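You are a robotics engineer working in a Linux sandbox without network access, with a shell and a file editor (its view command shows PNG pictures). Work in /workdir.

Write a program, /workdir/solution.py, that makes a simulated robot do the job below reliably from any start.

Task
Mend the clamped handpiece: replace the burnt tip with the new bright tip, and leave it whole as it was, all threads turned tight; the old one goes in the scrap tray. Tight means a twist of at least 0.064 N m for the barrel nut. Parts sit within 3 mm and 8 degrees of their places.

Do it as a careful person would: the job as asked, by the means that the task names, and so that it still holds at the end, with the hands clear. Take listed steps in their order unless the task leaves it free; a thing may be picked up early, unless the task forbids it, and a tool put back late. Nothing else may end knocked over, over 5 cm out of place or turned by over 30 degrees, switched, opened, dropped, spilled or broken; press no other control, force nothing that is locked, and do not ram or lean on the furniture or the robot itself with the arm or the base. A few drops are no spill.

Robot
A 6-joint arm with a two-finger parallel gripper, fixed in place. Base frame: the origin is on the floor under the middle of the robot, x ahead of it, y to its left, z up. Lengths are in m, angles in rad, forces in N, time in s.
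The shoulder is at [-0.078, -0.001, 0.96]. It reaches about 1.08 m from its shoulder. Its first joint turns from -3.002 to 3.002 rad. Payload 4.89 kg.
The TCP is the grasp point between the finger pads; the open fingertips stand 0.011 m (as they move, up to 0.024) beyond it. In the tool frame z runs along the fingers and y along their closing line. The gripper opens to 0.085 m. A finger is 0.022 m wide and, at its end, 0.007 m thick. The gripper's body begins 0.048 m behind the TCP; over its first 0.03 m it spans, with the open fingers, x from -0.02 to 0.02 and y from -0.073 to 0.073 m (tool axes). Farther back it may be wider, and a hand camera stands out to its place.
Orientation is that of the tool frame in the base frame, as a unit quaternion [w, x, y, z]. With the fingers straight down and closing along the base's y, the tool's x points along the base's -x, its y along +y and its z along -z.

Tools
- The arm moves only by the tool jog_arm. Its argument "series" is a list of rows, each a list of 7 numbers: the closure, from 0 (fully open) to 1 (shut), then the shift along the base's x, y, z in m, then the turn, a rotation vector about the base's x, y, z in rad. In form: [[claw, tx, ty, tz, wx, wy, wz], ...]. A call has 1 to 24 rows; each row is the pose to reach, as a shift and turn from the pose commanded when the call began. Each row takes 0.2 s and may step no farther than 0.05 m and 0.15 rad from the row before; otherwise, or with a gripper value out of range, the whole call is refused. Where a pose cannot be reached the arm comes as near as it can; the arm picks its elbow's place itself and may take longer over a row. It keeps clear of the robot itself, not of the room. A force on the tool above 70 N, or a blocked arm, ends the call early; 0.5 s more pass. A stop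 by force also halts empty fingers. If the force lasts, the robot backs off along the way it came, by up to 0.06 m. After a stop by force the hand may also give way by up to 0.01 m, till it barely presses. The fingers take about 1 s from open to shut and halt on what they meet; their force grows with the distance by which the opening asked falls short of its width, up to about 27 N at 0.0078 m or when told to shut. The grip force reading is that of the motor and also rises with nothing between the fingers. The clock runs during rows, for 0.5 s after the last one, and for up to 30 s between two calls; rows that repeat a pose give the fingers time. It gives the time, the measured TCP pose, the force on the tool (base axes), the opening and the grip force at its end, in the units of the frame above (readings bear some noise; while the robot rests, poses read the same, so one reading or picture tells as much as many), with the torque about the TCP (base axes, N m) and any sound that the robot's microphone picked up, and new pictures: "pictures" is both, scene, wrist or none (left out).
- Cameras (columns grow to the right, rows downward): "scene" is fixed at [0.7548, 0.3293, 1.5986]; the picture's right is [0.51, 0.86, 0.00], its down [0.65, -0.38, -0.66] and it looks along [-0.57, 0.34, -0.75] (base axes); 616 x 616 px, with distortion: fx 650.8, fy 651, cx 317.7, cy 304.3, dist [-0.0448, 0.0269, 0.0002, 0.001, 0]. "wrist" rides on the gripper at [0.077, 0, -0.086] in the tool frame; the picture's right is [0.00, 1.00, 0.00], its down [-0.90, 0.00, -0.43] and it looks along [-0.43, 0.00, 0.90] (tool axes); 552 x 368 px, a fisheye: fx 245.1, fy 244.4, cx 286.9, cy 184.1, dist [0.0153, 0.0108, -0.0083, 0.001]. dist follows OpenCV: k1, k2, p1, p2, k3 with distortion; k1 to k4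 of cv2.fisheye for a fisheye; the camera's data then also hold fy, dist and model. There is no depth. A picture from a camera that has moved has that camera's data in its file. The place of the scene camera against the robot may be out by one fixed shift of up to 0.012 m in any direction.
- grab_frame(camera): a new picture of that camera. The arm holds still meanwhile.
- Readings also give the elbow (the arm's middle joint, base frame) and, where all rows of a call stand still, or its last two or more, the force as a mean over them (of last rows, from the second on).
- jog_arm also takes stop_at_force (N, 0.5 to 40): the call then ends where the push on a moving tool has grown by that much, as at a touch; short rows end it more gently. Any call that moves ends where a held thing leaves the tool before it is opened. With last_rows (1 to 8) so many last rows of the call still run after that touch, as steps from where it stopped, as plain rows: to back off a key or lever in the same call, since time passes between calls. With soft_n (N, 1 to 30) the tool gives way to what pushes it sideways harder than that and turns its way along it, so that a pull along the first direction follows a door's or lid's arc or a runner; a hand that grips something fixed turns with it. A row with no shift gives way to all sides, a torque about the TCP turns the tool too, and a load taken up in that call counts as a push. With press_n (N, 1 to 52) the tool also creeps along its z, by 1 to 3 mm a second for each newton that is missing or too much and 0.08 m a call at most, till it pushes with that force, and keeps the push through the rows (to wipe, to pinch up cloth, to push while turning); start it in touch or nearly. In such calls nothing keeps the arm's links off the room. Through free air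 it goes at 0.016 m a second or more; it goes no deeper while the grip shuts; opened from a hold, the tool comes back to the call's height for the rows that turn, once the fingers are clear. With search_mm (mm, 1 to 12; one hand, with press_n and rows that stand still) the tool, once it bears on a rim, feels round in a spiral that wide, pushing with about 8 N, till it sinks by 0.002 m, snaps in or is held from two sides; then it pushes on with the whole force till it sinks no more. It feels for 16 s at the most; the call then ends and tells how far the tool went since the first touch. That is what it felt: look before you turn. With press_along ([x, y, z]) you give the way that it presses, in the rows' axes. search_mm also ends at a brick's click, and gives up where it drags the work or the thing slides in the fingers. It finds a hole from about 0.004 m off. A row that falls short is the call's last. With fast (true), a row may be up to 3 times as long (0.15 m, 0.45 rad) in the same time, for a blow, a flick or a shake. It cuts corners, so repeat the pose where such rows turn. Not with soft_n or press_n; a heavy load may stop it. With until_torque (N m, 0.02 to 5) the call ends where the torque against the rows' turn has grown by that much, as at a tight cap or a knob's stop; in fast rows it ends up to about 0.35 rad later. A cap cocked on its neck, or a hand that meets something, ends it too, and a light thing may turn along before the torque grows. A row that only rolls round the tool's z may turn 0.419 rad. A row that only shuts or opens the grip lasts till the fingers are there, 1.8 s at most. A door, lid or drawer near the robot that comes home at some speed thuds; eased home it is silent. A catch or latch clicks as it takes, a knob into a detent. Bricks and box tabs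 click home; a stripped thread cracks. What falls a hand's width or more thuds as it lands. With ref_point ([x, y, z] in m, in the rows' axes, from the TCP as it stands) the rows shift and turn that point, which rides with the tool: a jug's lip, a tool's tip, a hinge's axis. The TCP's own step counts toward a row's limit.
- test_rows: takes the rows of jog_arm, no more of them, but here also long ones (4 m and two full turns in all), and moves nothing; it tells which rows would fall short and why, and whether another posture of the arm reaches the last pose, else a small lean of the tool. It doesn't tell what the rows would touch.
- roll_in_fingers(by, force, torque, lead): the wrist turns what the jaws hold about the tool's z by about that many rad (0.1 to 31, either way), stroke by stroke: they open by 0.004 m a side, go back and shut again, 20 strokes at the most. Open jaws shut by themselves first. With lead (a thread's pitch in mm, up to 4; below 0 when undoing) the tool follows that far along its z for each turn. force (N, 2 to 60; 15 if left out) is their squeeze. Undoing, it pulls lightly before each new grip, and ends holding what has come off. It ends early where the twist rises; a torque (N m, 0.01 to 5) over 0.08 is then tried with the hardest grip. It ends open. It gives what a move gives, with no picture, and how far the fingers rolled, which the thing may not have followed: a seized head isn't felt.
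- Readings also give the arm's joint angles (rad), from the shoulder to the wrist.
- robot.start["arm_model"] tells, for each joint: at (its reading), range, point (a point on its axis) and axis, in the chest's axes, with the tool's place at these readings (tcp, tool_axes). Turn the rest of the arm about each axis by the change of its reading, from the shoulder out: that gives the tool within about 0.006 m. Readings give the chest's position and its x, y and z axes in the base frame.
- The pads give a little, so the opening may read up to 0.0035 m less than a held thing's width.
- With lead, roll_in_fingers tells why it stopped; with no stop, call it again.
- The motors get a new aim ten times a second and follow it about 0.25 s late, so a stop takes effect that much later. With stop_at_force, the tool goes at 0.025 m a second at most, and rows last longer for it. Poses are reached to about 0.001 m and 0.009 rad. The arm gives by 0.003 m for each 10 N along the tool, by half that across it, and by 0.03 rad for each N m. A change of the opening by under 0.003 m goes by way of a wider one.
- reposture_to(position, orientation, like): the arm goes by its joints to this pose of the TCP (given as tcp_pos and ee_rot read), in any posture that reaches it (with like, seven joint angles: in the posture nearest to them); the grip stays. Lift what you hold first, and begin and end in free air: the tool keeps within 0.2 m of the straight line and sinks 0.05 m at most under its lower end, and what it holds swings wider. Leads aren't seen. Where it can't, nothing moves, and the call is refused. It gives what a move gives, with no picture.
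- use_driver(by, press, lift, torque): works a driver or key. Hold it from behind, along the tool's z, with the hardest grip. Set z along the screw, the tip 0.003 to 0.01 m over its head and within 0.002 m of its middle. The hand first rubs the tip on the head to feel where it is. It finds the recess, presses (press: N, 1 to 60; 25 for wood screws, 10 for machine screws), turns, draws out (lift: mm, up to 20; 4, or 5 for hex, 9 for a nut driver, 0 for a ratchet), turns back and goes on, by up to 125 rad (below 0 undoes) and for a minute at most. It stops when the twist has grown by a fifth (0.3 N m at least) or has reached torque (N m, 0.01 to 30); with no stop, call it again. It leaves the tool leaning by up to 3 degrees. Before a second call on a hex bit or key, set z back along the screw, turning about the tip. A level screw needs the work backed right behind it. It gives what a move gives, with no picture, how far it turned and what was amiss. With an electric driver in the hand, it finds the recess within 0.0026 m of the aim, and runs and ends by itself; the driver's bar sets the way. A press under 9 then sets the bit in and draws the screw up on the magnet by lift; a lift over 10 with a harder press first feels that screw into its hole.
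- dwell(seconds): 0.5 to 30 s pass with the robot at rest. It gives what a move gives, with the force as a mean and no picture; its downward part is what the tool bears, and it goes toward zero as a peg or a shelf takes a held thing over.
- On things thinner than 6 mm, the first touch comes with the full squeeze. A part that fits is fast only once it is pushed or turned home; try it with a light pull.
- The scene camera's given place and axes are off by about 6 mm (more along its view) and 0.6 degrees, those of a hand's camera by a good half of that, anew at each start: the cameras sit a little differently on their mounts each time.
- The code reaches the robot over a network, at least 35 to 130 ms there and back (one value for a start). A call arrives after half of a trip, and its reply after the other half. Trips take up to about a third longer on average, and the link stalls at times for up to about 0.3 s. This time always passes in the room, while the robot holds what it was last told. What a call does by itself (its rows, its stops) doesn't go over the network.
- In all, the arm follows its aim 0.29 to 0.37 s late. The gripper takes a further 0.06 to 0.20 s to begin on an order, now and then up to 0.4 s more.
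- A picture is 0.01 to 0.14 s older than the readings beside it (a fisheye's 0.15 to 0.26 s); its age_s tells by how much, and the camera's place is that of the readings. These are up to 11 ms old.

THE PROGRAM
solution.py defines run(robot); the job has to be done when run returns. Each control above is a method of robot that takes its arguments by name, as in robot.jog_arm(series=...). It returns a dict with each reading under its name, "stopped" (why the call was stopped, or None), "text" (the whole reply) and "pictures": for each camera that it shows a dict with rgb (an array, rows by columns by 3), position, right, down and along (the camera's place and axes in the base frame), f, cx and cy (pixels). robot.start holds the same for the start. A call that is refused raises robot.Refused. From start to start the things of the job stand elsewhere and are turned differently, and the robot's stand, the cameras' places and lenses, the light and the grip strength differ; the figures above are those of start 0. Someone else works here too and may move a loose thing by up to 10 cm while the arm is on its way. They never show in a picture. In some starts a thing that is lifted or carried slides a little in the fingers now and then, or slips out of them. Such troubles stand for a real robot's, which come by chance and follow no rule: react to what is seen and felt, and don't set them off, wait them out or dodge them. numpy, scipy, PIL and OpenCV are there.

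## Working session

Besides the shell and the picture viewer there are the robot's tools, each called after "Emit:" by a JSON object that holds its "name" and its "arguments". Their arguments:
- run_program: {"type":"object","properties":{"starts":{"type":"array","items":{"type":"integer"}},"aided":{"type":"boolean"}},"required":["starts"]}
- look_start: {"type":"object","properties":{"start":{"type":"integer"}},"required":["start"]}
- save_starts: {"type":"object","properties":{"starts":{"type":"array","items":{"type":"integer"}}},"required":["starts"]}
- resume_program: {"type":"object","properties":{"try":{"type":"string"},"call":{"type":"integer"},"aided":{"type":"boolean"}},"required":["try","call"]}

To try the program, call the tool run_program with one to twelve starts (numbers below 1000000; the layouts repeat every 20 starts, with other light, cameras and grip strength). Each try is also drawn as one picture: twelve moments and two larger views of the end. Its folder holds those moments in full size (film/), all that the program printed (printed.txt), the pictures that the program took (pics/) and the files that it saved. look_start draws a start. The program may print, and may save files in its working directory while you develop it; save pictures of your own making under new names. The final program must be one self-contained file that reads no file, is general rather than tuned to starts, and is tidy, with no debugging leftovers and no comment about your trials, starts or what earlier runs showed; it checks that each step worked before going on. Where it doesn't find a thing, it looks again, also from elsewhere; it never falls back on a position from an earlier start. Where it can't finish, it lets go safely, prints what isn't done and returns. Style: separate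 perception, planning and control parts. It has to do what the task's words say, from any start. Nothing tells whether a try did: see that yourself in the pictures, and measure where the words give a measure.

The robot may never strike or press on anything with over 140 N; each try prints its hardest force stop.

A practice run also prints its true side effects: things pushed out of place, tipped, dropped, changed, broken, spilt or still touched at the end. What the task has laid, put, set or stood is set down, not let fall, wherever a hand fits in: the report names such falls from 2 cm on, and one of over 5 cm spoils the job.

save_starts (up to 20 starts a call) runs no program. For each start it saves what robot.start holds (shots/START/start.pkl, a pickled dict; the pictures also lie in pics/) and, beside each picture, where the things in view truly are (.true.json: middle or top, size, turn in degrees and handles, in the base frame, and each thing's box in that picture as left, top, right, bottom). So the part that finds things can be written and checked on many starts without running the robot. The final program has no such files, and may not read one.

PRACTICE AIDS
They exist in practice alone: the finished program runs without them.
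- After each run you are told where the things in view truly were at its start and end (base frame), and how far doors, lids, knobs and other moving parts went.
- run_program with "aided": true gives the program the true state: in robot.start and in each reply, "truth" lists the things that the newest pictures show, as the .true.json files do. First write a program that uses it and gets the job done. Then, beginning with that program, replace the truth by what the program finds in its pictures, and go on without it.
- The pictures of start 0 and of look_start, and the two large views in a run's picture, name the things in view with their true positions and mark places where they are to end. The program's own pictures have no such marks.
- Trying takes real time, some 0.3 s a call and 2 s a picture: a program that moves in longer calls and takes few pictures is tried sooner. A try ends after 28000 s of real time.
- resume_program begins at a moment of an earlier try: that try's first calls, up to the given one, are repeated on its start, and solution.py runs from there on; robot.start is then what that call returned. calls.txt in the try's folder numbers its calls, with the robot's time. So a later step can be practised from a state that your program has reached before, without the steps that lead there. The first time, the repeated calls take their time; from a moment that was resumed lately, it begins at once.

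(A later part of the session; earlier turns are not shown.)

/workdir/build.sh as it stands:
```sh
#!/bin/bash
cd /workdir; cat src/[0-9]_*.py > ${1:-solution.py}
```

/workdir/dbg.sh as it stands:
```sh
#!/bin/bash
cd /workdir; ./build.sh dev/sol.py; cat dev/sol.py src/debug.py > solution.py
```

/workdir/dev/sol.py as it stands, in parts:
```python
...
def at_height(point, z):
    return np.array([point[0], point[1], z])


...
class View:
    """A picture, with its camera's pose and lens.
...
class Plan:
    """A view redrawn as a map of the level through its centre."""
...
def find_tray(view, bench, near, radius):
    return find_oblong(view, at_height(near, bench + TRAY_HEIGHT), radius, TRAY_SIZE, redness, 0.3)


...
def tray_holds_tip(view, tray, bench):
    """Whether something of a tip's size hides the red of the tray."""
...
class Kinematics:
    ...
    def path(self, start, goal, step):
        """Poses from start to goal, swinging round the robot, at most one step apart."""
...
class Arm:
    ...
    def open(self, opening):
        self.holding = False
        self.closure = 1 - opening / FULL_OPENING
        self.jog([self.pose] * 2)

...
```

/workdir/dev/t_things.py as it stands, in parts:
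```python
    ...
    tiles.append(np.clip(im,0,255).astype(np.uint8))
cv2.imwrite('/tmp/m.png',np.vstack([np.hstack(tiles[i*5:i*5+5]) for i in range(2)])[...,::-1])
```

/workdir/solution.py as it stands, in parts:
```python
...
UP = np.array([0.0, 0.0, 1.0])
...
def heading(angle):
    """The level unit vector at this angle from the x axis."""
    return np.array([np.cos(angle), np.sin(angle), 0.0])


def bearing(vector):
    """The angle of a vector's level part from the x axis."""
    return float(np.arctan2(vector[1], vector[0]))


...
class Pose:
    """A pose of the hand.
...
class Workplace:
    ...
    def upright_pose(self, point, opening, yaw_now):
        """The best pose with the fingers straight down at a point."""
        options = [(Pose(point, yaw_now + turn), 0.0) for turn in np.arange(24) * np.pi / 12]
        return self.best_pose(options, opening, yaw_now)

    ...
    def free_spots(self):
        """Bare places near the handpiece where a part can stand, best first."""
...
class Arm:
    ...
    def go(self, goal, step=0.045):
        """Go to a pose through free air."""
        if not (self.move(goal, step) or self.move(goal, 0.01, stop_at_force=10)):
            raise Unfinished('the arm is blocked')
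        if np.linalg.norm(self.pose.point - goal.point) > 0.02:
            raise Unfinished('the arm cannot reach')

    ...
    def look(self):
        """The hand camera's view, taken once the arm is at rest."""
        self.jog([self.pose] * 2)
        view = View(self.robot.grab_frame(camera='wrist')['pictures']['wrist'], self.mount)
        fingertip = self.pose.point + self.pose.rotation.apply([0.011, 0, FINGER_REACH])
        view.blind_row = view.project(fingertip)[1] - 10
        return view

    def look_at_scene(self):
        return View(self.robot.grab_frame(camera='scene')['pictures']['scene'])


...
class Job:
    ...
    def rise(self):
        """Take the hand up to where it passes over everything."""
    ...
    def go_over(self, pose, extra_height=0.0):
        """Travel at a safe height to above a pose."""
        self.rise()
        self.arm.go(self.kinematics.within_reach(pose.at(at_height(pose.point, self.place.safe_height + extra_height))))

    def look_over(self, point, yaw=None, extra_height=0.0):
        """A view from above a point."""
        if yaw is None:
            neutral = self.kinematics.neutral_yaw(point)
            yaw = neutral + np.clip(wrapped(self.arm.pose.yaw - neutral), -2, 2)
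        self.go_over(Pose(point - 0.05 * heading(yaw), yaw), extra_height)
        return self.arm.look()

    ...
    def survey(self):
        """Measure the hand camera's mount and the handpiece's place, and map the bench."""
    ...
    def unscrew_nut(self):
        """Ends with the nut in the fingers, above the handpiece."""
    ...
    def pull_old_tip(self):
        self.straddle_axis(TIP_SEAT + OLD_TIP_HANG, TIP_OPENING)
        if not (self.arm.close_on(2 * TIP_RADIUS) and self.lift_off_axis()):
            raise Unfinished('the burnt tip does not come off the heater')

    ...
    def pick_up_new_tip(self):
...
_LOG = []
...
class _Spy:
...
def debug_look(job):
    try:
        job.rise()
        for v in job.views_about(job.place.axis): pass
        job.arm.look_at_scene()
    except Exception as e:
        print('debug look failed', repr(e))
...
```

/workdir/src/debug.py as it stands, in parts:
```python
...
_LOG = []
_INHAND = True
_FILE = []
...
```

View /workdir/runs/020_start22/film.png

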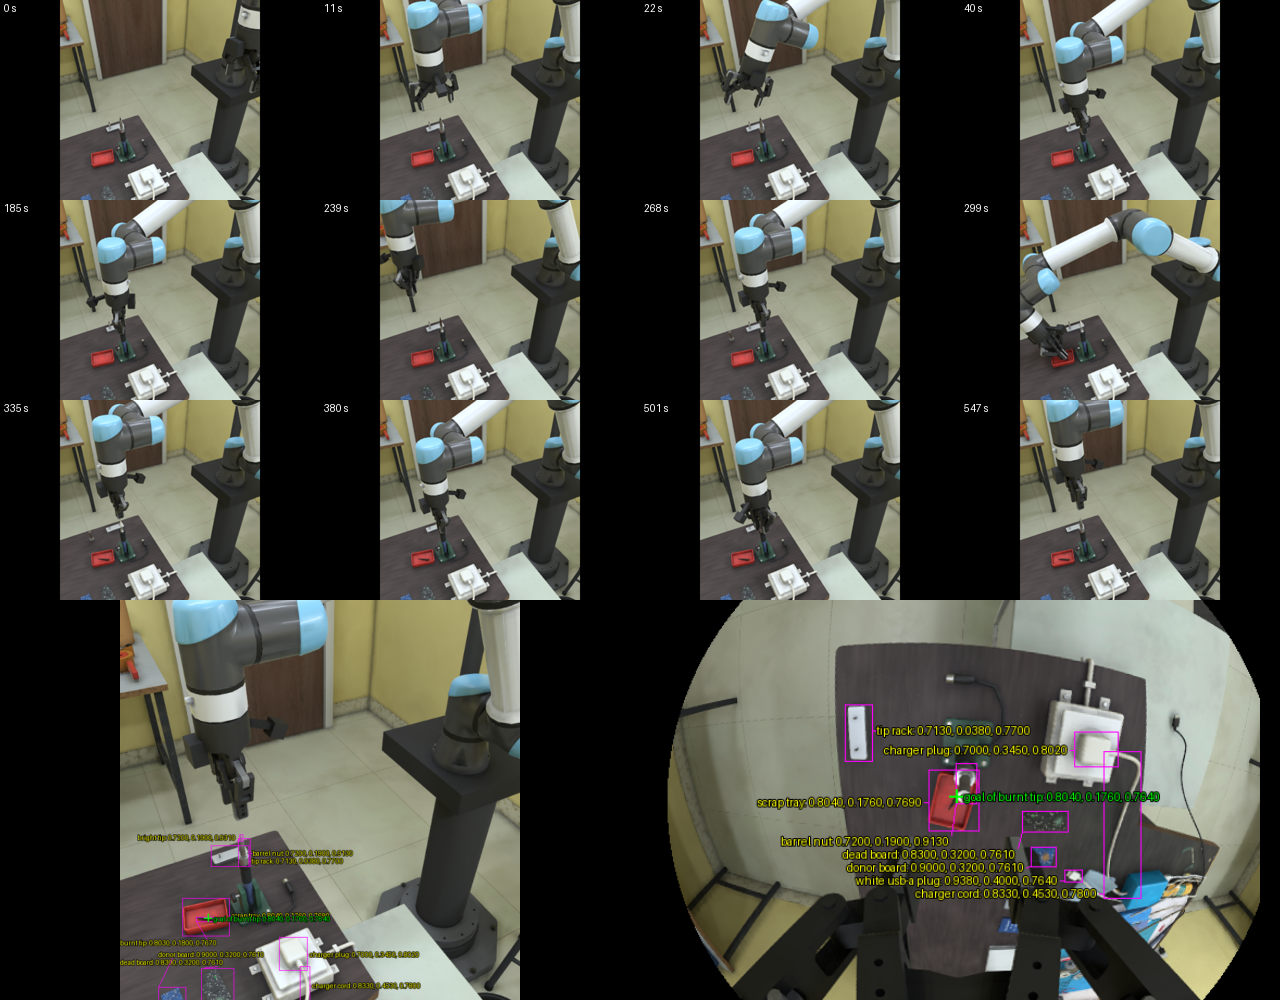

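```bash
cd /workdir && sed -i 's/^_INHAND = True/_INHAND = False/' src/debug.py && ./dbg.sh
```

```text
(no output)
```

Emit:
{"name": "run_program", "arguments": {"starts": [26,27,28,29,30,31,32,33,34,35,37,38], "aided": true}}

```text
start 26: the program ran to its end; ended at 330 s after 91 calls; force stops 0; side effects: none; picture: runs/021_start26/film.png
truly, at the start (base frame, m): bright tip middle [0.648, 0.181, 0.79], turned 33.0 degrees; barrel nut middle [0.57, 0.24, 0.913], turned 0.0 degrees; burnt tip middle [0.57, 0.24, 0.931], turned 0.0 degrees; scrap top [0.655, 0.278, 0.764], turned 18.0 degrees; tip rack middle [0.629, 0.169, 0.77], turned 33.0 degrees; scrap tray middle [0.655, 0.278, 0.769], turned 18.0 degrees; charger plug middle [0.55, 0.395, 0.802], turned 180.0 degrees
truly, at the end (base frame, m): bright tip middle [0.648, 0.181, 0.79], turned 33.0 degrees; barrel nut middle [0.502, 0.144, 0.787], turned 30.0 degrees; burnt tip middle [0.654, 0.276, 0.767], turned -11.0 degrees; scrap top [0.655, 0.278, 0.764], turned 17.0 degrees; scrap tray middle [0.655, 0.278, 0.769], turned 17.0 degrees; charger plug middle [0.55, 0.395, 0.802], turned 180.0 degrees; dead board middle [0.68, 0.37, 0.761], turned -174.0 degrees; tip rack middle [0.629, 0.169, 0.77], turned 33.0 degrees; donor board middle [0.75, 0.37, 0.761], turned -177.0 degrees; phone cell middle [0.86, 0.36, 0.763], turned 176.0 degrees; white usb-a plug middle [0.788, 0.45, 0.764], turned 153.0 degrees; charger cord middle [0.683, 0.503, 0.78]; cleaning rag middle [0.824, 0.502, 0.764]
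Stopped: Unfinished('the burnt tip is not in the tray'). Not done: scrapping the burnt tip, fitting the bright tip, screwing the barrel nut tight.

start 27: the program ran to its end; ended at 354 s after 121 calls; force stops 0; side effects: it old is still touched; picture: runs/021_start27/film.png
truly, at the start (base frame, m): bright tip middle [0.399, 0.536, 0.79], turned 53.0 degrees; barrel nut middle [0.269, 0.608, 0.913], turned 45.0 degrees; burnt tip middle [0.269, 0.608, 0.931], turned 45.0 degrees; scrap top [0.344, 0.658, 0.764], turned 9.0 degrees
truly, at the end (base frame, m): bright tip middle [0.399, 0.536, 0.79], turned 53.0 degrees; barrel nut middle [0.289, 0.495, 0.787], turned 62.0 degrees; burnt tip middle [0.334, 0.721, 1.051], turned 39.0 degrees; scrap top [0.344, 0.658, 0.764], turned 9.0 degrees; scrap tray middle [0.344, 0.658, 0.769], turned 9.0 degrees; charger plug middle [0.145, 0.704, 0.802], turned -135.0 degrees; dead board middle [0.254, 0.778, 0.761], turned -129.0 degrees; donor board middle [0.304, 0.827, 0.761], turned -132.0 degrees; phone cell middle [0.389, 0.898, 0.763], turned -139.0 degrees; white usb-a plug middle [0.274, 0.911, 0.764], turned -162.0 degrees; tip rack middle [0.385, 0.518, 0.77], turned 53.0 degrees; charger cord middle [0.162, 0.875, 0.78]; cleaning rag middle [0.263, 0.973, 0.764]
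Stopped: Unfinished('the scrap tray does not stay in place'). Not done: scrapping the burnt tip, fitting the bright tip, screwing the barrel nut tight.

start 28: the program ran to its end; ended at 327 s after 91 calls; force stops 0; side effects: none; picture: runs/021_start28/film.png
truly, at the start (base frame, m): bright tip middle [0.592, 0.084, 0.79], turned -11.0 degrees; barrel nut middle [0.62, 0.24, 0.913], turned 0.0 degrees; burnt tip middle [0.62, 0.24, 0.931], turned 0.0 degrees; scrap top [0.697, 0.146, 0.764], turned 147.0 degrees
truly, at the end (base frame, m): bright tip middle [0.592, 0.084, 0.79], turned -11.0 degrees; barrel nut middle [0.79, 0.242, 0.787], turned 89.0 degrees; burnt tip middle [0.7, 0.15, 0.767], turned 147.0 degrees; scrap top [0.696, 0.146, 0.764], turned 148.0 degrees; charger plug middle [0.6, 0.395, 0.802], turned 180.0 degrees; dead board middle [0.73, 0.37, 0.761], turned -174.0 degrees; scrap tray middle [0.696, 0.146, 0.769], turned 148.0 degrees; donor board middle [0.8, 0.37, 0.761], turned -177.0 degrees; phone cell middle [0.91, 0.36, 0.763], turned 176.0 degrees; white usb-a plug middle [0.838, 0.45, 0.764], turned 153.0 degrees; charger cord middle [0.733, 0.503, 0.78]; tip rack middle [0.57, 0.088, 0.77], turned -11.0 degrees; cleaning rag middle [0.874, 0.502, 0.764]; wire offcut middle [0.923, 0.505, 0.764], turned -180.0 degrees
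Stopped: Unfinished('the burnt tip is not in the tray'). Not done: scrapping the burnt tip, fitting the bright tip, screwing the barrel nut tight.

start 29: the program ran to its end; ended at 555 s after 129 calls; force stops 0; side effects: none; picture: runs/021_start29/film.png
truly, at the start (base frame, m): bright tip middle [0.684, 0.106, 0.79], turned 20.0 degrees; barrel nut middle [0.72, 0.19, 0.913], turned 0.0 degrees; scrap top [0.76, 0.117, 0.764], turned 4.0 degrees
truly, at the end (base frame, m): barrel nut middle [0.72, 0.19, 0.913], turned 81.0 degrees; burnt tip middle [0.766, 0.117, 0.767], turned -168.0 degrees; scrap top [0.76, 0.116, 0.764], turned 4.0 degrees; charger plug middle [0.7, 0.345, 0.802], turned 180.0 degrees; scrap tray middle [0.76, 0.116, 0.769], turned 4.0 degrees; tip rack middle [0.663, 0.099, 0.77], turned 20.0 degrees; dead board middle [0.83, 0.32, 0.761], turned -174.0 degrees; donor board middle [0.9, 0.32, 0.761], turned -177.0 degrees; charger cord middle [0.833, 0.453, 0.78]; white usb-a plug middle [0.938, 0.4, 0.764], turned 153.0 degrees; phone cell middle [1.01, 0.31, 0.763], turned 176.0 degrees
Done: the bright tip is fitted, the nut is tight and the burnt tip is in the tray.

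start 30: the program ran to its end; ended at 543 s after 130 calls; force stops 0; side effects: none; picture: runs/021_start30/film.png
truly, at the start (base frame, m): bright tip middle [0.78, 0.127, 0.79], turned 1.0 degrees; barrel nut middle [0.72, 0.19, 0.913], turned 0.0 degrees; burnt tip middle [0.72, 0.19, 0.931], turned 0.0 degrees; scrap top [0.763, 0.046, 0.764], turned -85.0 degrees
truly, at the end (base frame, m): bright tip middle [0.72, 0.19, 0.931], turned 25.0 degrees; barrel nut middle [0.72, 0.19, 0.913], turned 110.0 degrees; burnt tip middle [0.769, 0.045, 0.767], turned 92.0 degrees; scrap top [0.763, 0.046, 0.764], turned -85.0 degrees; charger plug middle [0.7, 0.345, 0.802], turned 180.0 degrees; tip rack middle [0.759, 0.127, 0.77], turned 2.0 degrees; scrap tray middle [0.763, 0.046, 0.769], turned -85.0 degrees; dead board middle [0.83, 0.32, 0.761], turned -174.0 degrees; donor board middle [0.9, 0.32, 0.761], turned -177.0 degrees; charger cord middle [0.833, 0.454, 0.78]; white usb-a plug middle [0.938, 0.401, 0.764], turned 153.0 degrees; phone cell middle [1.01, 0.31, 0.763], turned 176.0 degrees
Done: the bright tip is fitted, the nut is tight and the burnt tip is in the tray.

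start 31: the program ran to its end; ended at 343 s after 94 calls; force stops 0; side effects: none; picture: runs/021_start31/film.png
truly, at the start (base frame, m): bright tip middle [0.539, 0.019, 0.79], turned 31.0 degrees; barrel nut middle [0.57, 0.14, 0.913], turned 0.0 degrees; burnt tip middle [0.57, 0.14, 0.931], turned 0.0 degrees; scrap top [0.653, 0.184, 0.764], turned -31.0 degrees
truly, at the end (base frame, m): bright tip middle [0.539, 0.019, 0.79], turned 31.0 degrees; barrel nut middle [0.655, 0.058, 0.787], turned 67.0 degrees; burnt tip middle [0.65, 0.18, 0.767], turned -32.0 degrees; scrap top [0.653, 0.184, 0.764], turned -31.0 degrees; scrap tray middle [0.653, 0.184, 0.769], turned -31.0 degrees; dead board middle [0.68, 0.27, 0.761], turned -174.0 degrees; donor board middle [0.75, 0.27, 0.761], turned -177.0 degrees; charger plug middle [0.55, 0.295, 0.802], turned 180.0 degrees; phone cell middle [0.86, 0.26, 0.763], turned 176.0 degrees; tip rack middle [0.52, 0.007, 0.77], turned 31.0 degrees; white usb-a plug middle [0.788, 0.351, 0.764], turned 153.0 degrees; charger cord middle [0.683, 0.404, 0.78]; phone cell middle [0.93, 0.265, 0.763], turned 176.0 degrees; cleaning rag middle [0.824, 0.402, 0.764]; wire offcut middle [0.873, 0.406, 0.764], turned -180.0 degrees
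Stopped: Unfinished('the burnt tip is not in the tray'). Not done: scrapping the burnt tip, fitting the bright tip, screwing the barrel nut tight.

start 32: the program ran to its end; ended at 561 s after 133 calls; force stops 0; side effects: none; picture: runs/021_start32/film.png
truly, at the start (base frame, m): bright tip middle [0.456, 0.57, 0.79], turned 43.0 degrees; barrel nut middle [0.375, 0.644, 0.913], turned 45.0 degrees; burnt tip middle [0.375, 0.644, 0.931], turned 45.0 degrees; scrap top [0.437, 0.719, 0.764], turned 72.0 degrees
truly, at the end (base frame, m): bright tip middle [0.374, 0.643, 0.931], turned 103.0 degrees; barrel nut middle [0.375, 0.644, 0.913], turned -64.0 degrees; burnt tip middle [0.435, 0.718, 0.767], turned -114.0 degrees; scrap top [0.436, 0.719, 0.764], turned 72.0 degrees; charger plug middle [0.251, 0.739, 0.802], turned -135.0 degrees; scrap tray middle [0.436, 0.719, 0.769], turned 72.0 degrees; tip rack middle [0.44, 0.555, 0.77], turned 43.0 degrees; dead board middle [0.36, 0.813, 0.761], turned -129.0 degrees; donor board middle [0.41, 0.863, 0.761], turned -132.0 degrees; charger cord middle [0.268, 0.91, 0.78]; white usb-a plug middle [0.38, 0.947, 0.764], turned -162.0 degrees; phone cell middle [0.495, 0.933, 0.763], turned -139.0 degrees
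Done: the bright tip is fitted, the nut is tight and the burnt tip is in the tray.

start 33: the program ran to its end; ended at 345 s after 90 calls; force stops 0; side effects: none; picture: runs/021_start33/film.png
truly, at the start (base frame, m): bright tip middle [0.735, 0.135, 0.79], turned -37.0 degrees; barrel nut middle [0.77, 0.24, 0.913], turned 0.0 degrees; burnt tip middle [0.77, 0.24, 0.931], turned 0.0 degrees; scrap top [0.855, 0.16, 0.764], turned 0.0 degrees
truly, at the end (base frame, m): bright tip middle [0.735, 0.135, 0.79], turned -37.0 degrees; barrel nut middle [0.849, 0.303, 0.787], turned -148.0 degrees; burnt tip middle [0.857, 0.156, 0.767], turned -178.0 degrees; scrap top [0.855, 0.16, 0.764], turned 0.0 degrees; scrap tray middle [0.855, 0.16, 0.769], turned 0.0 degrees; charger plug middle [0.75, 0.395, 0.802], turned 180.0 degrees; dead board middle [0.88, 0.37, 0.761], turned -174.0 degrees; donor board middle [0.95, 0.37, 0.761], turned -177.0 degrees; tip rack middle [0.718, 0.148, 0.77], turned -37.0 degrees; phone cell middle [1.06, 0.36, 0.763], turned 176.0 degrees; charger cord middle [0.883, 0.503, 0.78]; white usb-a plug middle [0.988, 0.45, 0.764], turned 153.0 degrees; cleaning rag middle [1.024, 0.502, 0.764]
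Stopped: Unfinished('the burnt tip is not in the tray'). Not done: scrapping the burnt tip, fitting the bright tip, screwing the barrel nut tight.

start 34: the program ran to its end; ended at 329 s after 91 calls; force stops 0; side effects: none; picture: runs/021_start34/film.png
truly, at the start (base frame, m): bright tip middle [0.414, 0.556, 0.79], turned 26.0 degrees; barrel nut middle [0.304, 0.573, 0.913], turned 45.0 degrees; burnt tip middle [0.304, 0.573, 0.931], turned 45.0 degrees; scrap top [0.364, 0.637, 0.764], turned 127.0 degrees; tip rack middle [0.394, 0.546, 0.77], turned 26.0 degrees; scrap tray middle [0.364, 0.637, 0.769], turned 127.0 degrees; charger plug middle [0.18, 0.668, 0.802], turned -135.0 degrees
truly, at the end (base frame, m): bright tip middle [0.414, 0.556, 0.79], turned 26.0 degrees; barrel nut middle [0.318, 0.461, 0.787], turned 58.0 degrees; burnt tip middle [0.359, 0.635, 0.767], turned -54.0 degrees; scrap top [0.364, 0.637, 0.764], turned 126.0 degrees; scrap tray middle [0.364, 0.637, 0.769], turned 126.0 degrees; dead board middle [0.29, 0.742, 0.761], turned -129.0 degrees; charger plug middle [0.18, 0.668, 0.802], turned -135.0 degrees; donor board middle [0.339, 0.792, 0.761], turned -132.0 degrees; tip rack middle [0.394, 0.546, 0.77], turned 26.0 degrees; phone cell middle [0.424, 0.863, 0.763], turned -139.0 degrees; white usb-a plug middle [0.309, 0.876, 0.764], turned -162.0 degrees; charger cord middle [0.198, 0.839, 0.78]; cleaning rag middle [0.299, 0.938, 0.764]
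Stopped: Unfinished('the burnt tip is not in the tray'). Not done: scrapping the burnt tip, fitting the bright tip, screwing the barrel nut tight.

start 35: the program ran to its end; ended at 542 s after 128 calls; force stops 0; side effects: none; picture: runs/021_start35/film.png
truly, at the start (base frame, m): bright tip middle [0.443, 0.589, 0.79], turned 45.0 degrees; barrel nut middle [0.41, 0.679, 0.913], turned 45.0 degrees; burnt tip middle [0.41, 0.679, 0.931], turned 45.0 degrees; scrap top [0.53, 0.626, 0.764], turned -71.0 degrees; charger plug middle [0.286, 0.774, 0.802], turned -135.0 degrees
truly, at the end (base frame, m): bright tip middle [0.41, 0.679, 0.931], turned 123.0 degrees; barrel nut middle [0.41, 0.679, 0.913], turned 166.0 degrees; burnt tip middle [0.528, 0.627, 0.767], turned -98.0 degrees; scrap top [0.53, 0.626, 0.764], turned -72.0 degrees; charger plug middle [0.286, 0.774, 0.802], turned -135.0 degrees; tip rack middle [0.427, 0.574, 0.77], turned 45.0 degrees; scrap tray middle [0.53, 0.626, 0.769], turned -72.0 degrees; dead board middle [0.396, 0.849, 0.761], turned -129.0 degrees; donor board middle [0.445, 0.898, 0.761], turned -132.0 degrees; charger cord middle [0.304, 0.945, 0.78]; white usb-a plug middle [0.415, 0.982, 0.764], turned -162.0 degrees; phone cell middle [0.53, 0.969, 0.763], turned -139.0 degrees
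Done: the bright tip is fitted, the nut is tight and the burnt tip is in the tray.

start 37: the program ran to its end; ended at 550 s after 135 calls; force stops 0; side effects: none; picture: runs/021_start37/film.png
truly, at the start (base frame, m): bright tip middle [0.763, 0.113, 0.79], turned -8.0 degrees; barrel nut middle [0.77, 0.24, 0.913], turned 0.0 degrees; scrap top [0.852, 0.196, 0.764], turned 118.0 degrees
truly, at the end (base frame, m): barrel nut middle [0.77, 0.24, 0.913], turned 117.0 degrees; burnt tip middle [0.852, 0.197, 0.767], turned -60.0 degrees; scrap top [0.852, 0.195, 0.764], turned 118.0 degrees; charger plug middle [0.75, 0.395, 0.802], turned 180.0 degrees; scrap tray middle [0.852, 0.195, 0.769], turned 118.0 degrees; tip rack middle [0.742, 0.116, 0.77], turned -8.0 degrees; dead board middle [0.88, 0.37, 0.761], turned -174.0 degrees; donor board middle [0.95, 0.37, 0.761], turned -177.0 degrees; charger cord middle [0.883, 0.504, 0.78]; white usb-a plug middle [0.988, 0.451, 0.764], turned 153.0 degrees; phone cell middle [1.06, 0.36, 0.763], turned 176.0 degrees
Done: the bright tip is fitted, the nut is tight and the burnt tip is in the tray.

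start 38: the program ran to its end; ended at 587 s after 140 calls; force stops 0; side effects: none; picture: runs/021_start38/film.png
truly, at the start (base frame, m): bright tip middle [0.326, 0.681, 0.79], turned -94.0 degrees; barrel nut middle [0.44, 0.68, 0.913], turned -90.0 degrees; burnt tip middle [0.44, 0.68, 0.931], turned -90.0 degrees; scrap top [0.445, 0.589, 0.764], turned 146.0 degrees; parts tray middle [0.565, 0.18, 0.766], turned 92.0 degrees; brass wool middle [0.585, 0.03, 0.776], turned 90.0 degrees; brown usb plug middle [0.67, 0.129, 0.77], turned 92.0 degrees; tip cleaner cup middle [0.585, 0.03, 0.772], turned 90.0 degrees; phone cell middle [0.565, 0.32, 0.763], turned 86.0 degrees; solder spool middle [0.733, 0.157, 0.784], turned 34.0 degrees
truly, at the end (base frame, m): barrel nut middle [0.44, 0.68, 0.913], turned -127.0 degrees; burnt tip middle [0.443, 0.592, 0.767], turned -40.0 degrees; scrap top [0.444, 0.59, 0.764], turned 146.0 degrees; charger plug middle [0.595, 0.7, 0.802], turned 90.0 degrees; scrap tray middle [0.444, 0.59, 0.769], turned 146.0 degrees; tip rack middle [0.327, 0.703, 0.77], turned -95.0 degrees; dead board middle [0.57, 0.57, 0.761], turned 96.0 degrees; donor board middle [0.57, 0.5, 0.761], turned 93.0 degrees; charger cord middle [0.703, 0.567, 0.78]; white usb-a plug middle [0.651, 0.462, 0.764], turned 64.0 degrees; phone cell middle [0.56, 0.39, 0.763], turned 86.0 degrees
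Done: the bright tip is fitted, the nut is tight and the burnt tip is in the tray.
```

```bash
cd /workdir && cat > dev/t_tray2.py <<'E'
import sys,pickle,numpy as np,cv2,glob
sys.path.insert(0,'dev')
from sol import *
ims=[]
for d in sorted(glob.glob('runs/02[01]_start*')):
    mount,axis,log=pickle.load(open(d+'/log.pkl','rb'))
    for n,where,pics,truth,last in log:
        if where.startswith('scrap_old_tip>look_over>look') or (d.endswith('27') and where.endswith('lay_in_tray>look') and n<75):
            v=View(pics['wrist'],mount,205)
            T={t['name']:t for t in truth}
            c=np.array(T['scrap']['top']); 
            tray=find_tray(v,axis[2],c,0.12)
            print(d,n,tray, tray and tray_holds_tip(v,tray,axis[2]))
            p=Plan(v,at_height(c,0.777),0.06,0.0005)
            im=np.ascontiguousarray(np.clip(p.rgb,0,255).astype(np.uint8)); cv2.putText(im,d[-2:],(3,14),0,0.5,(255,255,0))
            ims.append(im)
while len(ims)%6: ims.append(ims[0]*0)
cv2.imwrite('/tmp/m.png',np.vstack([np.hstack(ims[i:i+6]) for i in range(0,len(ims),6)])[...,::-1])
E
python3 dev/t_tray2.py; for s in 26 27 28 29 30 31 32 33 34 35 37 38; do echo "== $s: $(grep -o ' w0\.0[01][0-9]*' runs/021_start$s/trace.txt | uniq | tr -d '\n')"; grep -o "p\[[^]]*\].*first touch[^]]*\]" runs/021_start$s/trace.txt | sed 's/F\[.*touch//' ; grep "stand_nut>open" runs/021_start$s/trace.txt | cut -c1-80;  grep -o "fingers rolled.*" runs/021_start$s/trace.txt | cut -c16-60 | tr '\n' ';'; echo; done
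```

```text
runs/020_start22 76 Placed(point=array([0.80363114, 0.17589115, 0.77750639]), yaw=np.float64(2.961898421616967)) True
runs/020_start23 74 Placed(point=array([ 0.6121298 , -0.42442646,  0.77698836]), yaw=np.float64(0.5309905672939313)) True
runs/020_start24 74 Placed(point=array([ 0.38483697, -0.64917555,  0.77723199]), yaw=np.float64(0.31764060781400477)) True
runs/020_start25 78 Placed(point=array([0.70617826, 0.20071263, 0.77753531]), yaw=np.float64(0.6401963645784896)) True
runs/021_start26 74 Placed(point=array([0.65477686, 0.27896349, 0.77767875]), yaw=np.float64(1.882473606130866)) False
runs/021_start27 63 None None
runs/021_start27 71 None None
runs/021_start28 74 Placed(point=array([0.69594003, 0.14544248, 0.77751545]), yaw=np.float64(1.000916260630943)) False
runs/021_start29 77 Placed(point=array([0.76022776, 0.11617561, 0.77721881]), yaw=np.float64(1.6401504686545436)) True
runs/021_start30 79 Placed(point=array([0.76332898, 0.0459607 , 0.77775167]), yaw=np.float64(0.08510633716033032)) True
runs/021_start31 77 Placed(point=array([0.65267032, 0.18469756, 0.77660717]), yaw=np.float64(1.0298197143020227)) False
runs/021_start32 76 Placed(point=array([0.43686699, 0.71865639, 0.77704602]), yaw=np.float64(2.8264900078959725)) True
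runs/021_start33 73 Placed(point=array([0.85445986, 0.15940628, 0.77698267]), yaw=np.float64(1.5706273902056695)) False
runs/021_start34 74 Placed(point=array([0.36366645, 0.63768425, 0.77661485]), yaw=np.float64(0.6418423199250033)) False
runs/021_start35 77 Placed(point=array([0.53013338, 0.62545928, 0.77670386]), yaw=np.float64(0.3231020779715348)) True
runs/021_start37 76 Placed(point=array([0.85251026, 0.19548726, 0.77670937]), yaw=np.float64(0.49308734973059093)) True
runs/021_start38 91 Placed(point=array([0.44418634, 0.59013114, 0.77810474]), yaw=np.float64(0.9871043006333342)) True
== 26:  w0.0182 w0.0173 w0.0065 w0.0139
45 take_nut_off>stand_nut>open  t252.7 p[0.5017, 0.1451, 0.7878] F[-0.04, 0.12, 
 -15.184 strokes: 6; -15.184 strokes: 6; -8.901 strokes: 4 stopped: it has come off i;
== 27:  w0.0178 w0.0171 w0.006 w0.0064 w0.0062 w0.0063
47 take_nut_off>stand_nut>open  t253.2 p[0.2889, 0.4952, 0.789] F[-0.03, -0.02, 
 -15.184 strokes: 6; -15.184 strokes: 6; -8.901 strokes: 4 stopped: it has come off i;
== 28:  w0.0178 w0.0171 w0.0066 w0.0142
44 take_nut_off>stand_nut>open  t246.1 p[0.7898, 0.2418, 0.7882] F[-0.2, 0.01, -
 -15.184 strokes: 6; -15.184 strokes: 6; -8.901 strokes: 4 stopped: it has come off i;
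== 29:  w0.0179 w0.0173 w0.0065 w0.0142 w0.0064 w0.0176 w0.0174
p[0.7199, 0.1898, 0.9413] : [0.0002, 0.0006, 0.0]
p[0.7212, 0.1897, 0.9174] : [0.0001, 0.0001, -0.0001]
45 take_nut_off>stand_nut>open  t258.9 p[0.8723, 0.1319, 0.7889] F[-0.23, 0.17, 
 -15.184 strokes: 6; -15.184 strokes: 6; -8.901 strokes: 4 stopped: it has come off i; 18.326 strokes: 7; 18.326 strokes: 7; 1.082 strokes: 3 stopped: the twist at the w;
== 30:  w0.0175 w0.0172 w0.0064 w0.0137 w0.0061 w0.0172
p[0.7193, 0.1897, 0.9408] : [-0.0005, -0.0003, 0.0001]
p[0.7213, 0.19, 0.9178] : [0.0008, 0.0009, -0.0296]
45 take_nut_off>stand_nut>open  t254.4 p[0.8725, 0.1385, 0.7894] F[0.08, 0.18, -
 -15.184 strokes: 6; -15.184 strokes: 6; -9.425 strokes: 4 stopped: it has come off i; 18.326 strokes: 7; 18.326 strokes: 7; 1.082 strokes: 3 stopped: the twist at the w;
== 31:  w0.0172 w0.0175 w0.017 w0.0064 w0.0141
48 take_nut_off>stand_nut>open  t261.6 p[0.6559, 0.057, 0.7887] F[0.01, 0.19, -0
 -15.184 strokes: 6; -15.184 strokes: 6; -8.901 strokes: 4 stopped: it has come off i;
== 32:  w0.0174 w0.0173 w0.0062 w0.0137 w0.0062 w0.0179 w0.0171
p[0.3745, 0.6436, 0.9404] : [-0.0003, 0.0004, 0.0]
p[0.3749, 0.6437, 0.9167] : [-0.0001, -0.0003, -0.0001]
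46 take_nut_off>stand_nut>open  t263.4 p[0.5276, 0.6346, 0.7883] F[-0.14, 0.0, 0
 -15.184 strokes: 6; -15.184 strokes: 6; -12.043 strokes: 5 stopped: it has come off ; 15.202 strokes: 7; 18.326 strokes: 7; 4.346 strokes: 4 stopped: the twist at the w;
== 33:  w0.0176 w0.0172 w0.0065 w0.0141
44 take_nut_off>stand_nut>open  t261.6 p[0.8491, 0.3032, 0.7884] F[0.03, 0.04, -
 -15.184 strokes: 6; -15.184 strokes: 6; -9.425 strokes: 4 stopped: it has come off i;
== 34:  w0.0176 w0.0172 w0.0065 w0.0139
44 take_nut_off>stand_nut>open  t253.4 p[0.3182, 0.4607, 0.7873] F[-0.03, 0.24, 
 -15.184 strokes: 6; -15.184 strokes: 6; -8.901 strokes: 4 stopped: it has come off i;
== 35:  w0.0174 w0.0172 w0.0063 w0.014 w0.0058 w0.0176 w0.0172
p[0.4101, 0.6794, 0.9402] : [-0.0003, 0.0004, 0.0]
p[0.4101, 0.6792, 0.9188] : [0.0, 0.0001, -0.0001]
48 take_nut_off>stand_nut>open  t256.3 p[0.5144, 0.7109, 0.7861] F[0.08, 0.03, -
 -15.184 strokes: 6; -15.708 strokes: 6; -8.901 strokes: 4 stopped: it has come off i; 18.326 strokes: 7; 18.326 strokes: 7; 1.082 strokes: 3 stopped: the twist at the w;
== 37:  w0.0174 w0.0173 w0.0064 w0.0138 w0.0066 w0.0171
p[0.7708, 0.2407, 0.9403] : [0.0006, 0.0003, 0.0]
p[0.7714, 0.2401, 0.9168] : [0.001, -0.0002, -0.0297]
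46 take_nut_off>stand_nut>open  t254.9 p[0.856, 0.2976, 0.7881] F[0.08, 0.14, -0
 -15.184 strokes: 6; -15.184 strokes: 6; -8.901 strokes: 4 stopped: it has come off i; 18.326 strokes: 7; 18.326 strokes: 7; 1.047 strokes: 2 stopped: the twist at the w;
== 38:  w0.017 w0.0172 w0.0063 w0.0061 w0.014 w0.0063 w0.0064 w0.0173
p[0.44, 0.6806, 0.9419] : [0.0003, 0.0006, 0.0]
p[0.4403, 0.6807, 0.9179] : [0.0002, 0.0002, -0.0003]
61 take_nut_off>stand_nut>open  t296.6 p[0.3582, 0.6158, 0.7907] F[0.0, -0.11, -
 -15.202 strokes: 7; -15.184 strokes: 6; -9.425 strokes: 4 stopped: it has come off i; 18.326 strokes: 7; 15.708 strokes: 6; 3.456 strokes: 4 stopped: the twist at the w;
```

View /tmp/m.png

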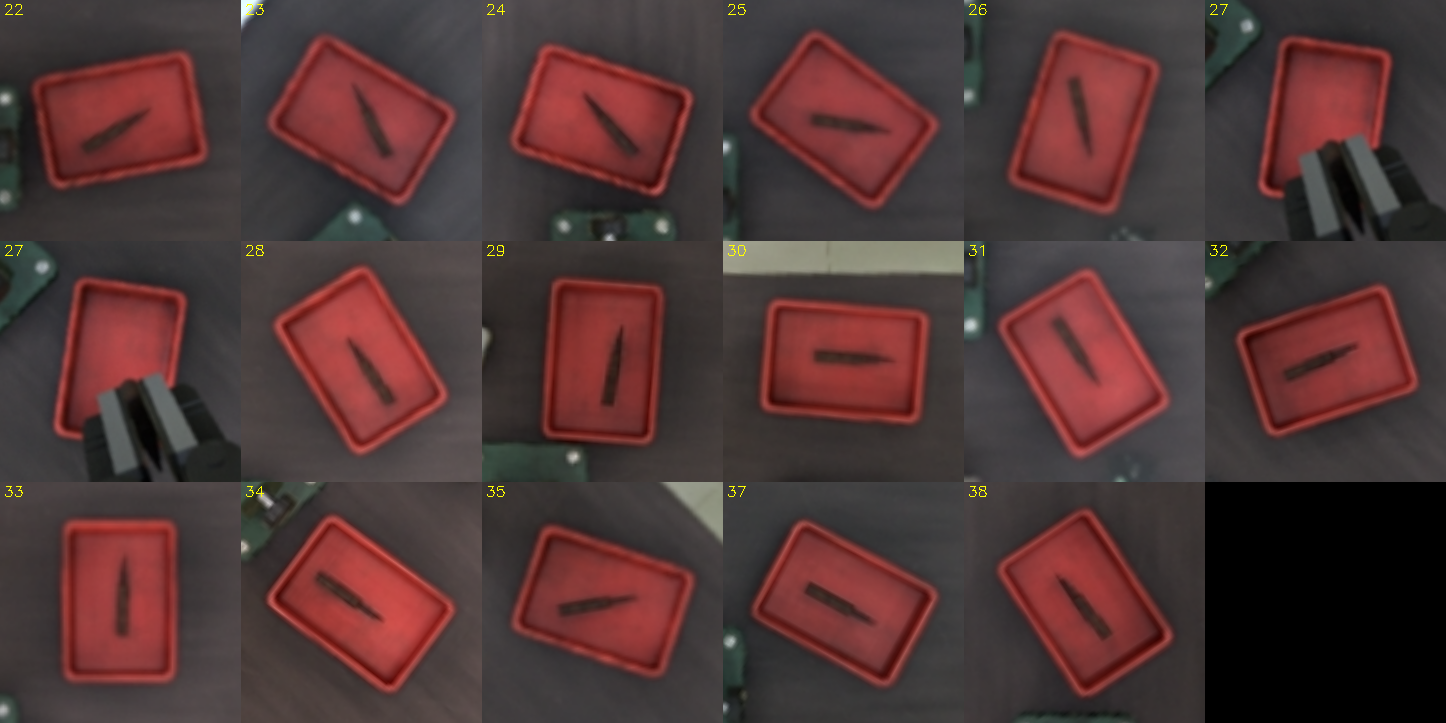

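```bash
cd /workdir && cat > dev/exp_drop.py <<'E'

def run(robot):
    spy = _Spy(robot)
    job = Job(spy)
    arm = job.arm
    def truth(name):
        return next((t for t in _LOG[-1][3] if t['name'] == name), None)
    def drop_and_see(name, point, height):
        arm.go(Pose(at_height(point, job.place.bench + height), arm.pose.yaw))
        arm.open(0.03)
        robot.dwell(seconds=3)
        job.look_over(point)
        t = truth(name)
        print(name, 'dropped over', np.round(point[:2], 3), 'from', height, '->', t and {k: t[k] for k in t if k != 'box'})
        if t and t['centre'][2] > 0.7:
            c = at_height(t['centre'], job.place.bench)
            job.look_over(c)
            try:
                pose = job.place.upright_pose(c + 0.11 * UP, 0.03, arm.pose.yaw)
                job.go_over(pose); arm.open(0.03); arm.go(pose); arm.look()
            except Unfinished as e:
                print(e)
            job.rise()
    try:
        job.survey()
        place = job.place
        arm.look_at_scene()
        job.unscrew_nut()
        spot = place.free_spots()[0]
        job.go_over(Pose(spot, arm.pose.yaw))
        drop_and_see('barrel nut', spot, 0.26)
        job.pull_old_tip()
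        p = place.axis + 0.07 * heading(bearing(place.tray.point - place.axis) + 0.8)
        job.go_over(Pose(p, arm.pose.yaw))
        drop_and_see('burnt tip', p, 0.26)
        job.pick_up_new_tip()
        p = place.axis + 0.08 * heading(bearing(place.rack.point - place.axis))
        job.go_over(Pose(p, arm.pose.yaw))
        drop_and_see('bright tip', p, 0.26)
        debug_look(job)
    finally:
        open('trace.txt', 'w').write('\n'.join(_FILE) + '\n')
        pickle.dump((job.arm.mount, job.place and job.place.axis, _LOG), open('log.pkl', 'wb'))
E
./dbg.sh && cat dev/exp_drop.py >> solution.py && python3 - <<'E'
import pickle
st=pickle.load(open('/workdir/shots/20/start.pkl','rb'))
m=st['arm_model']
for k in m: print(k,m[k])
E
```

```text
at [0.88, -0.1309, 0.0, 1.49138, 1.36048, 1.5708, 0.88017]
range [[-2.96706, 2.96706], [-1.65806, 1.95477], [0.0, 0.0], [0.03491, 2.86234], [-1.15192, 4.76475], [-2.96706, 2.96706], [-3.05433, 3.05433]]
point [[0.06, 0.0, 0.0], [-0.0464, 0.0879, 0.0], [-0.0464, 0.0879, 0.0], [0.0193, -0.0383, 0.4214], [0.2635, 0.2572, 0.5032], [0.1656, 0.3381, 0.5032], [0.2293, 0.4152, 0.4032]]
axis [[0.0, 0.0, 1.0], [-0.7708, 0.6371, 0.0], [0.0, 0.0, 0.0], [-0.7708, 0.6371, 0.0], [0.7708, -0.6371, 0.0], [-0.6371, -0.7708, 0.0], [0.0, 0.0, -1.0]]
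slides [False, False, False, False, False, False, False]
tcp [0.2293, 0.4152, 0.2612]
tool_axes [[-1.0, 0.0, 0.0], [0.0, 1.0, 0.0], [0.0, 0.0, -1.0]]
```

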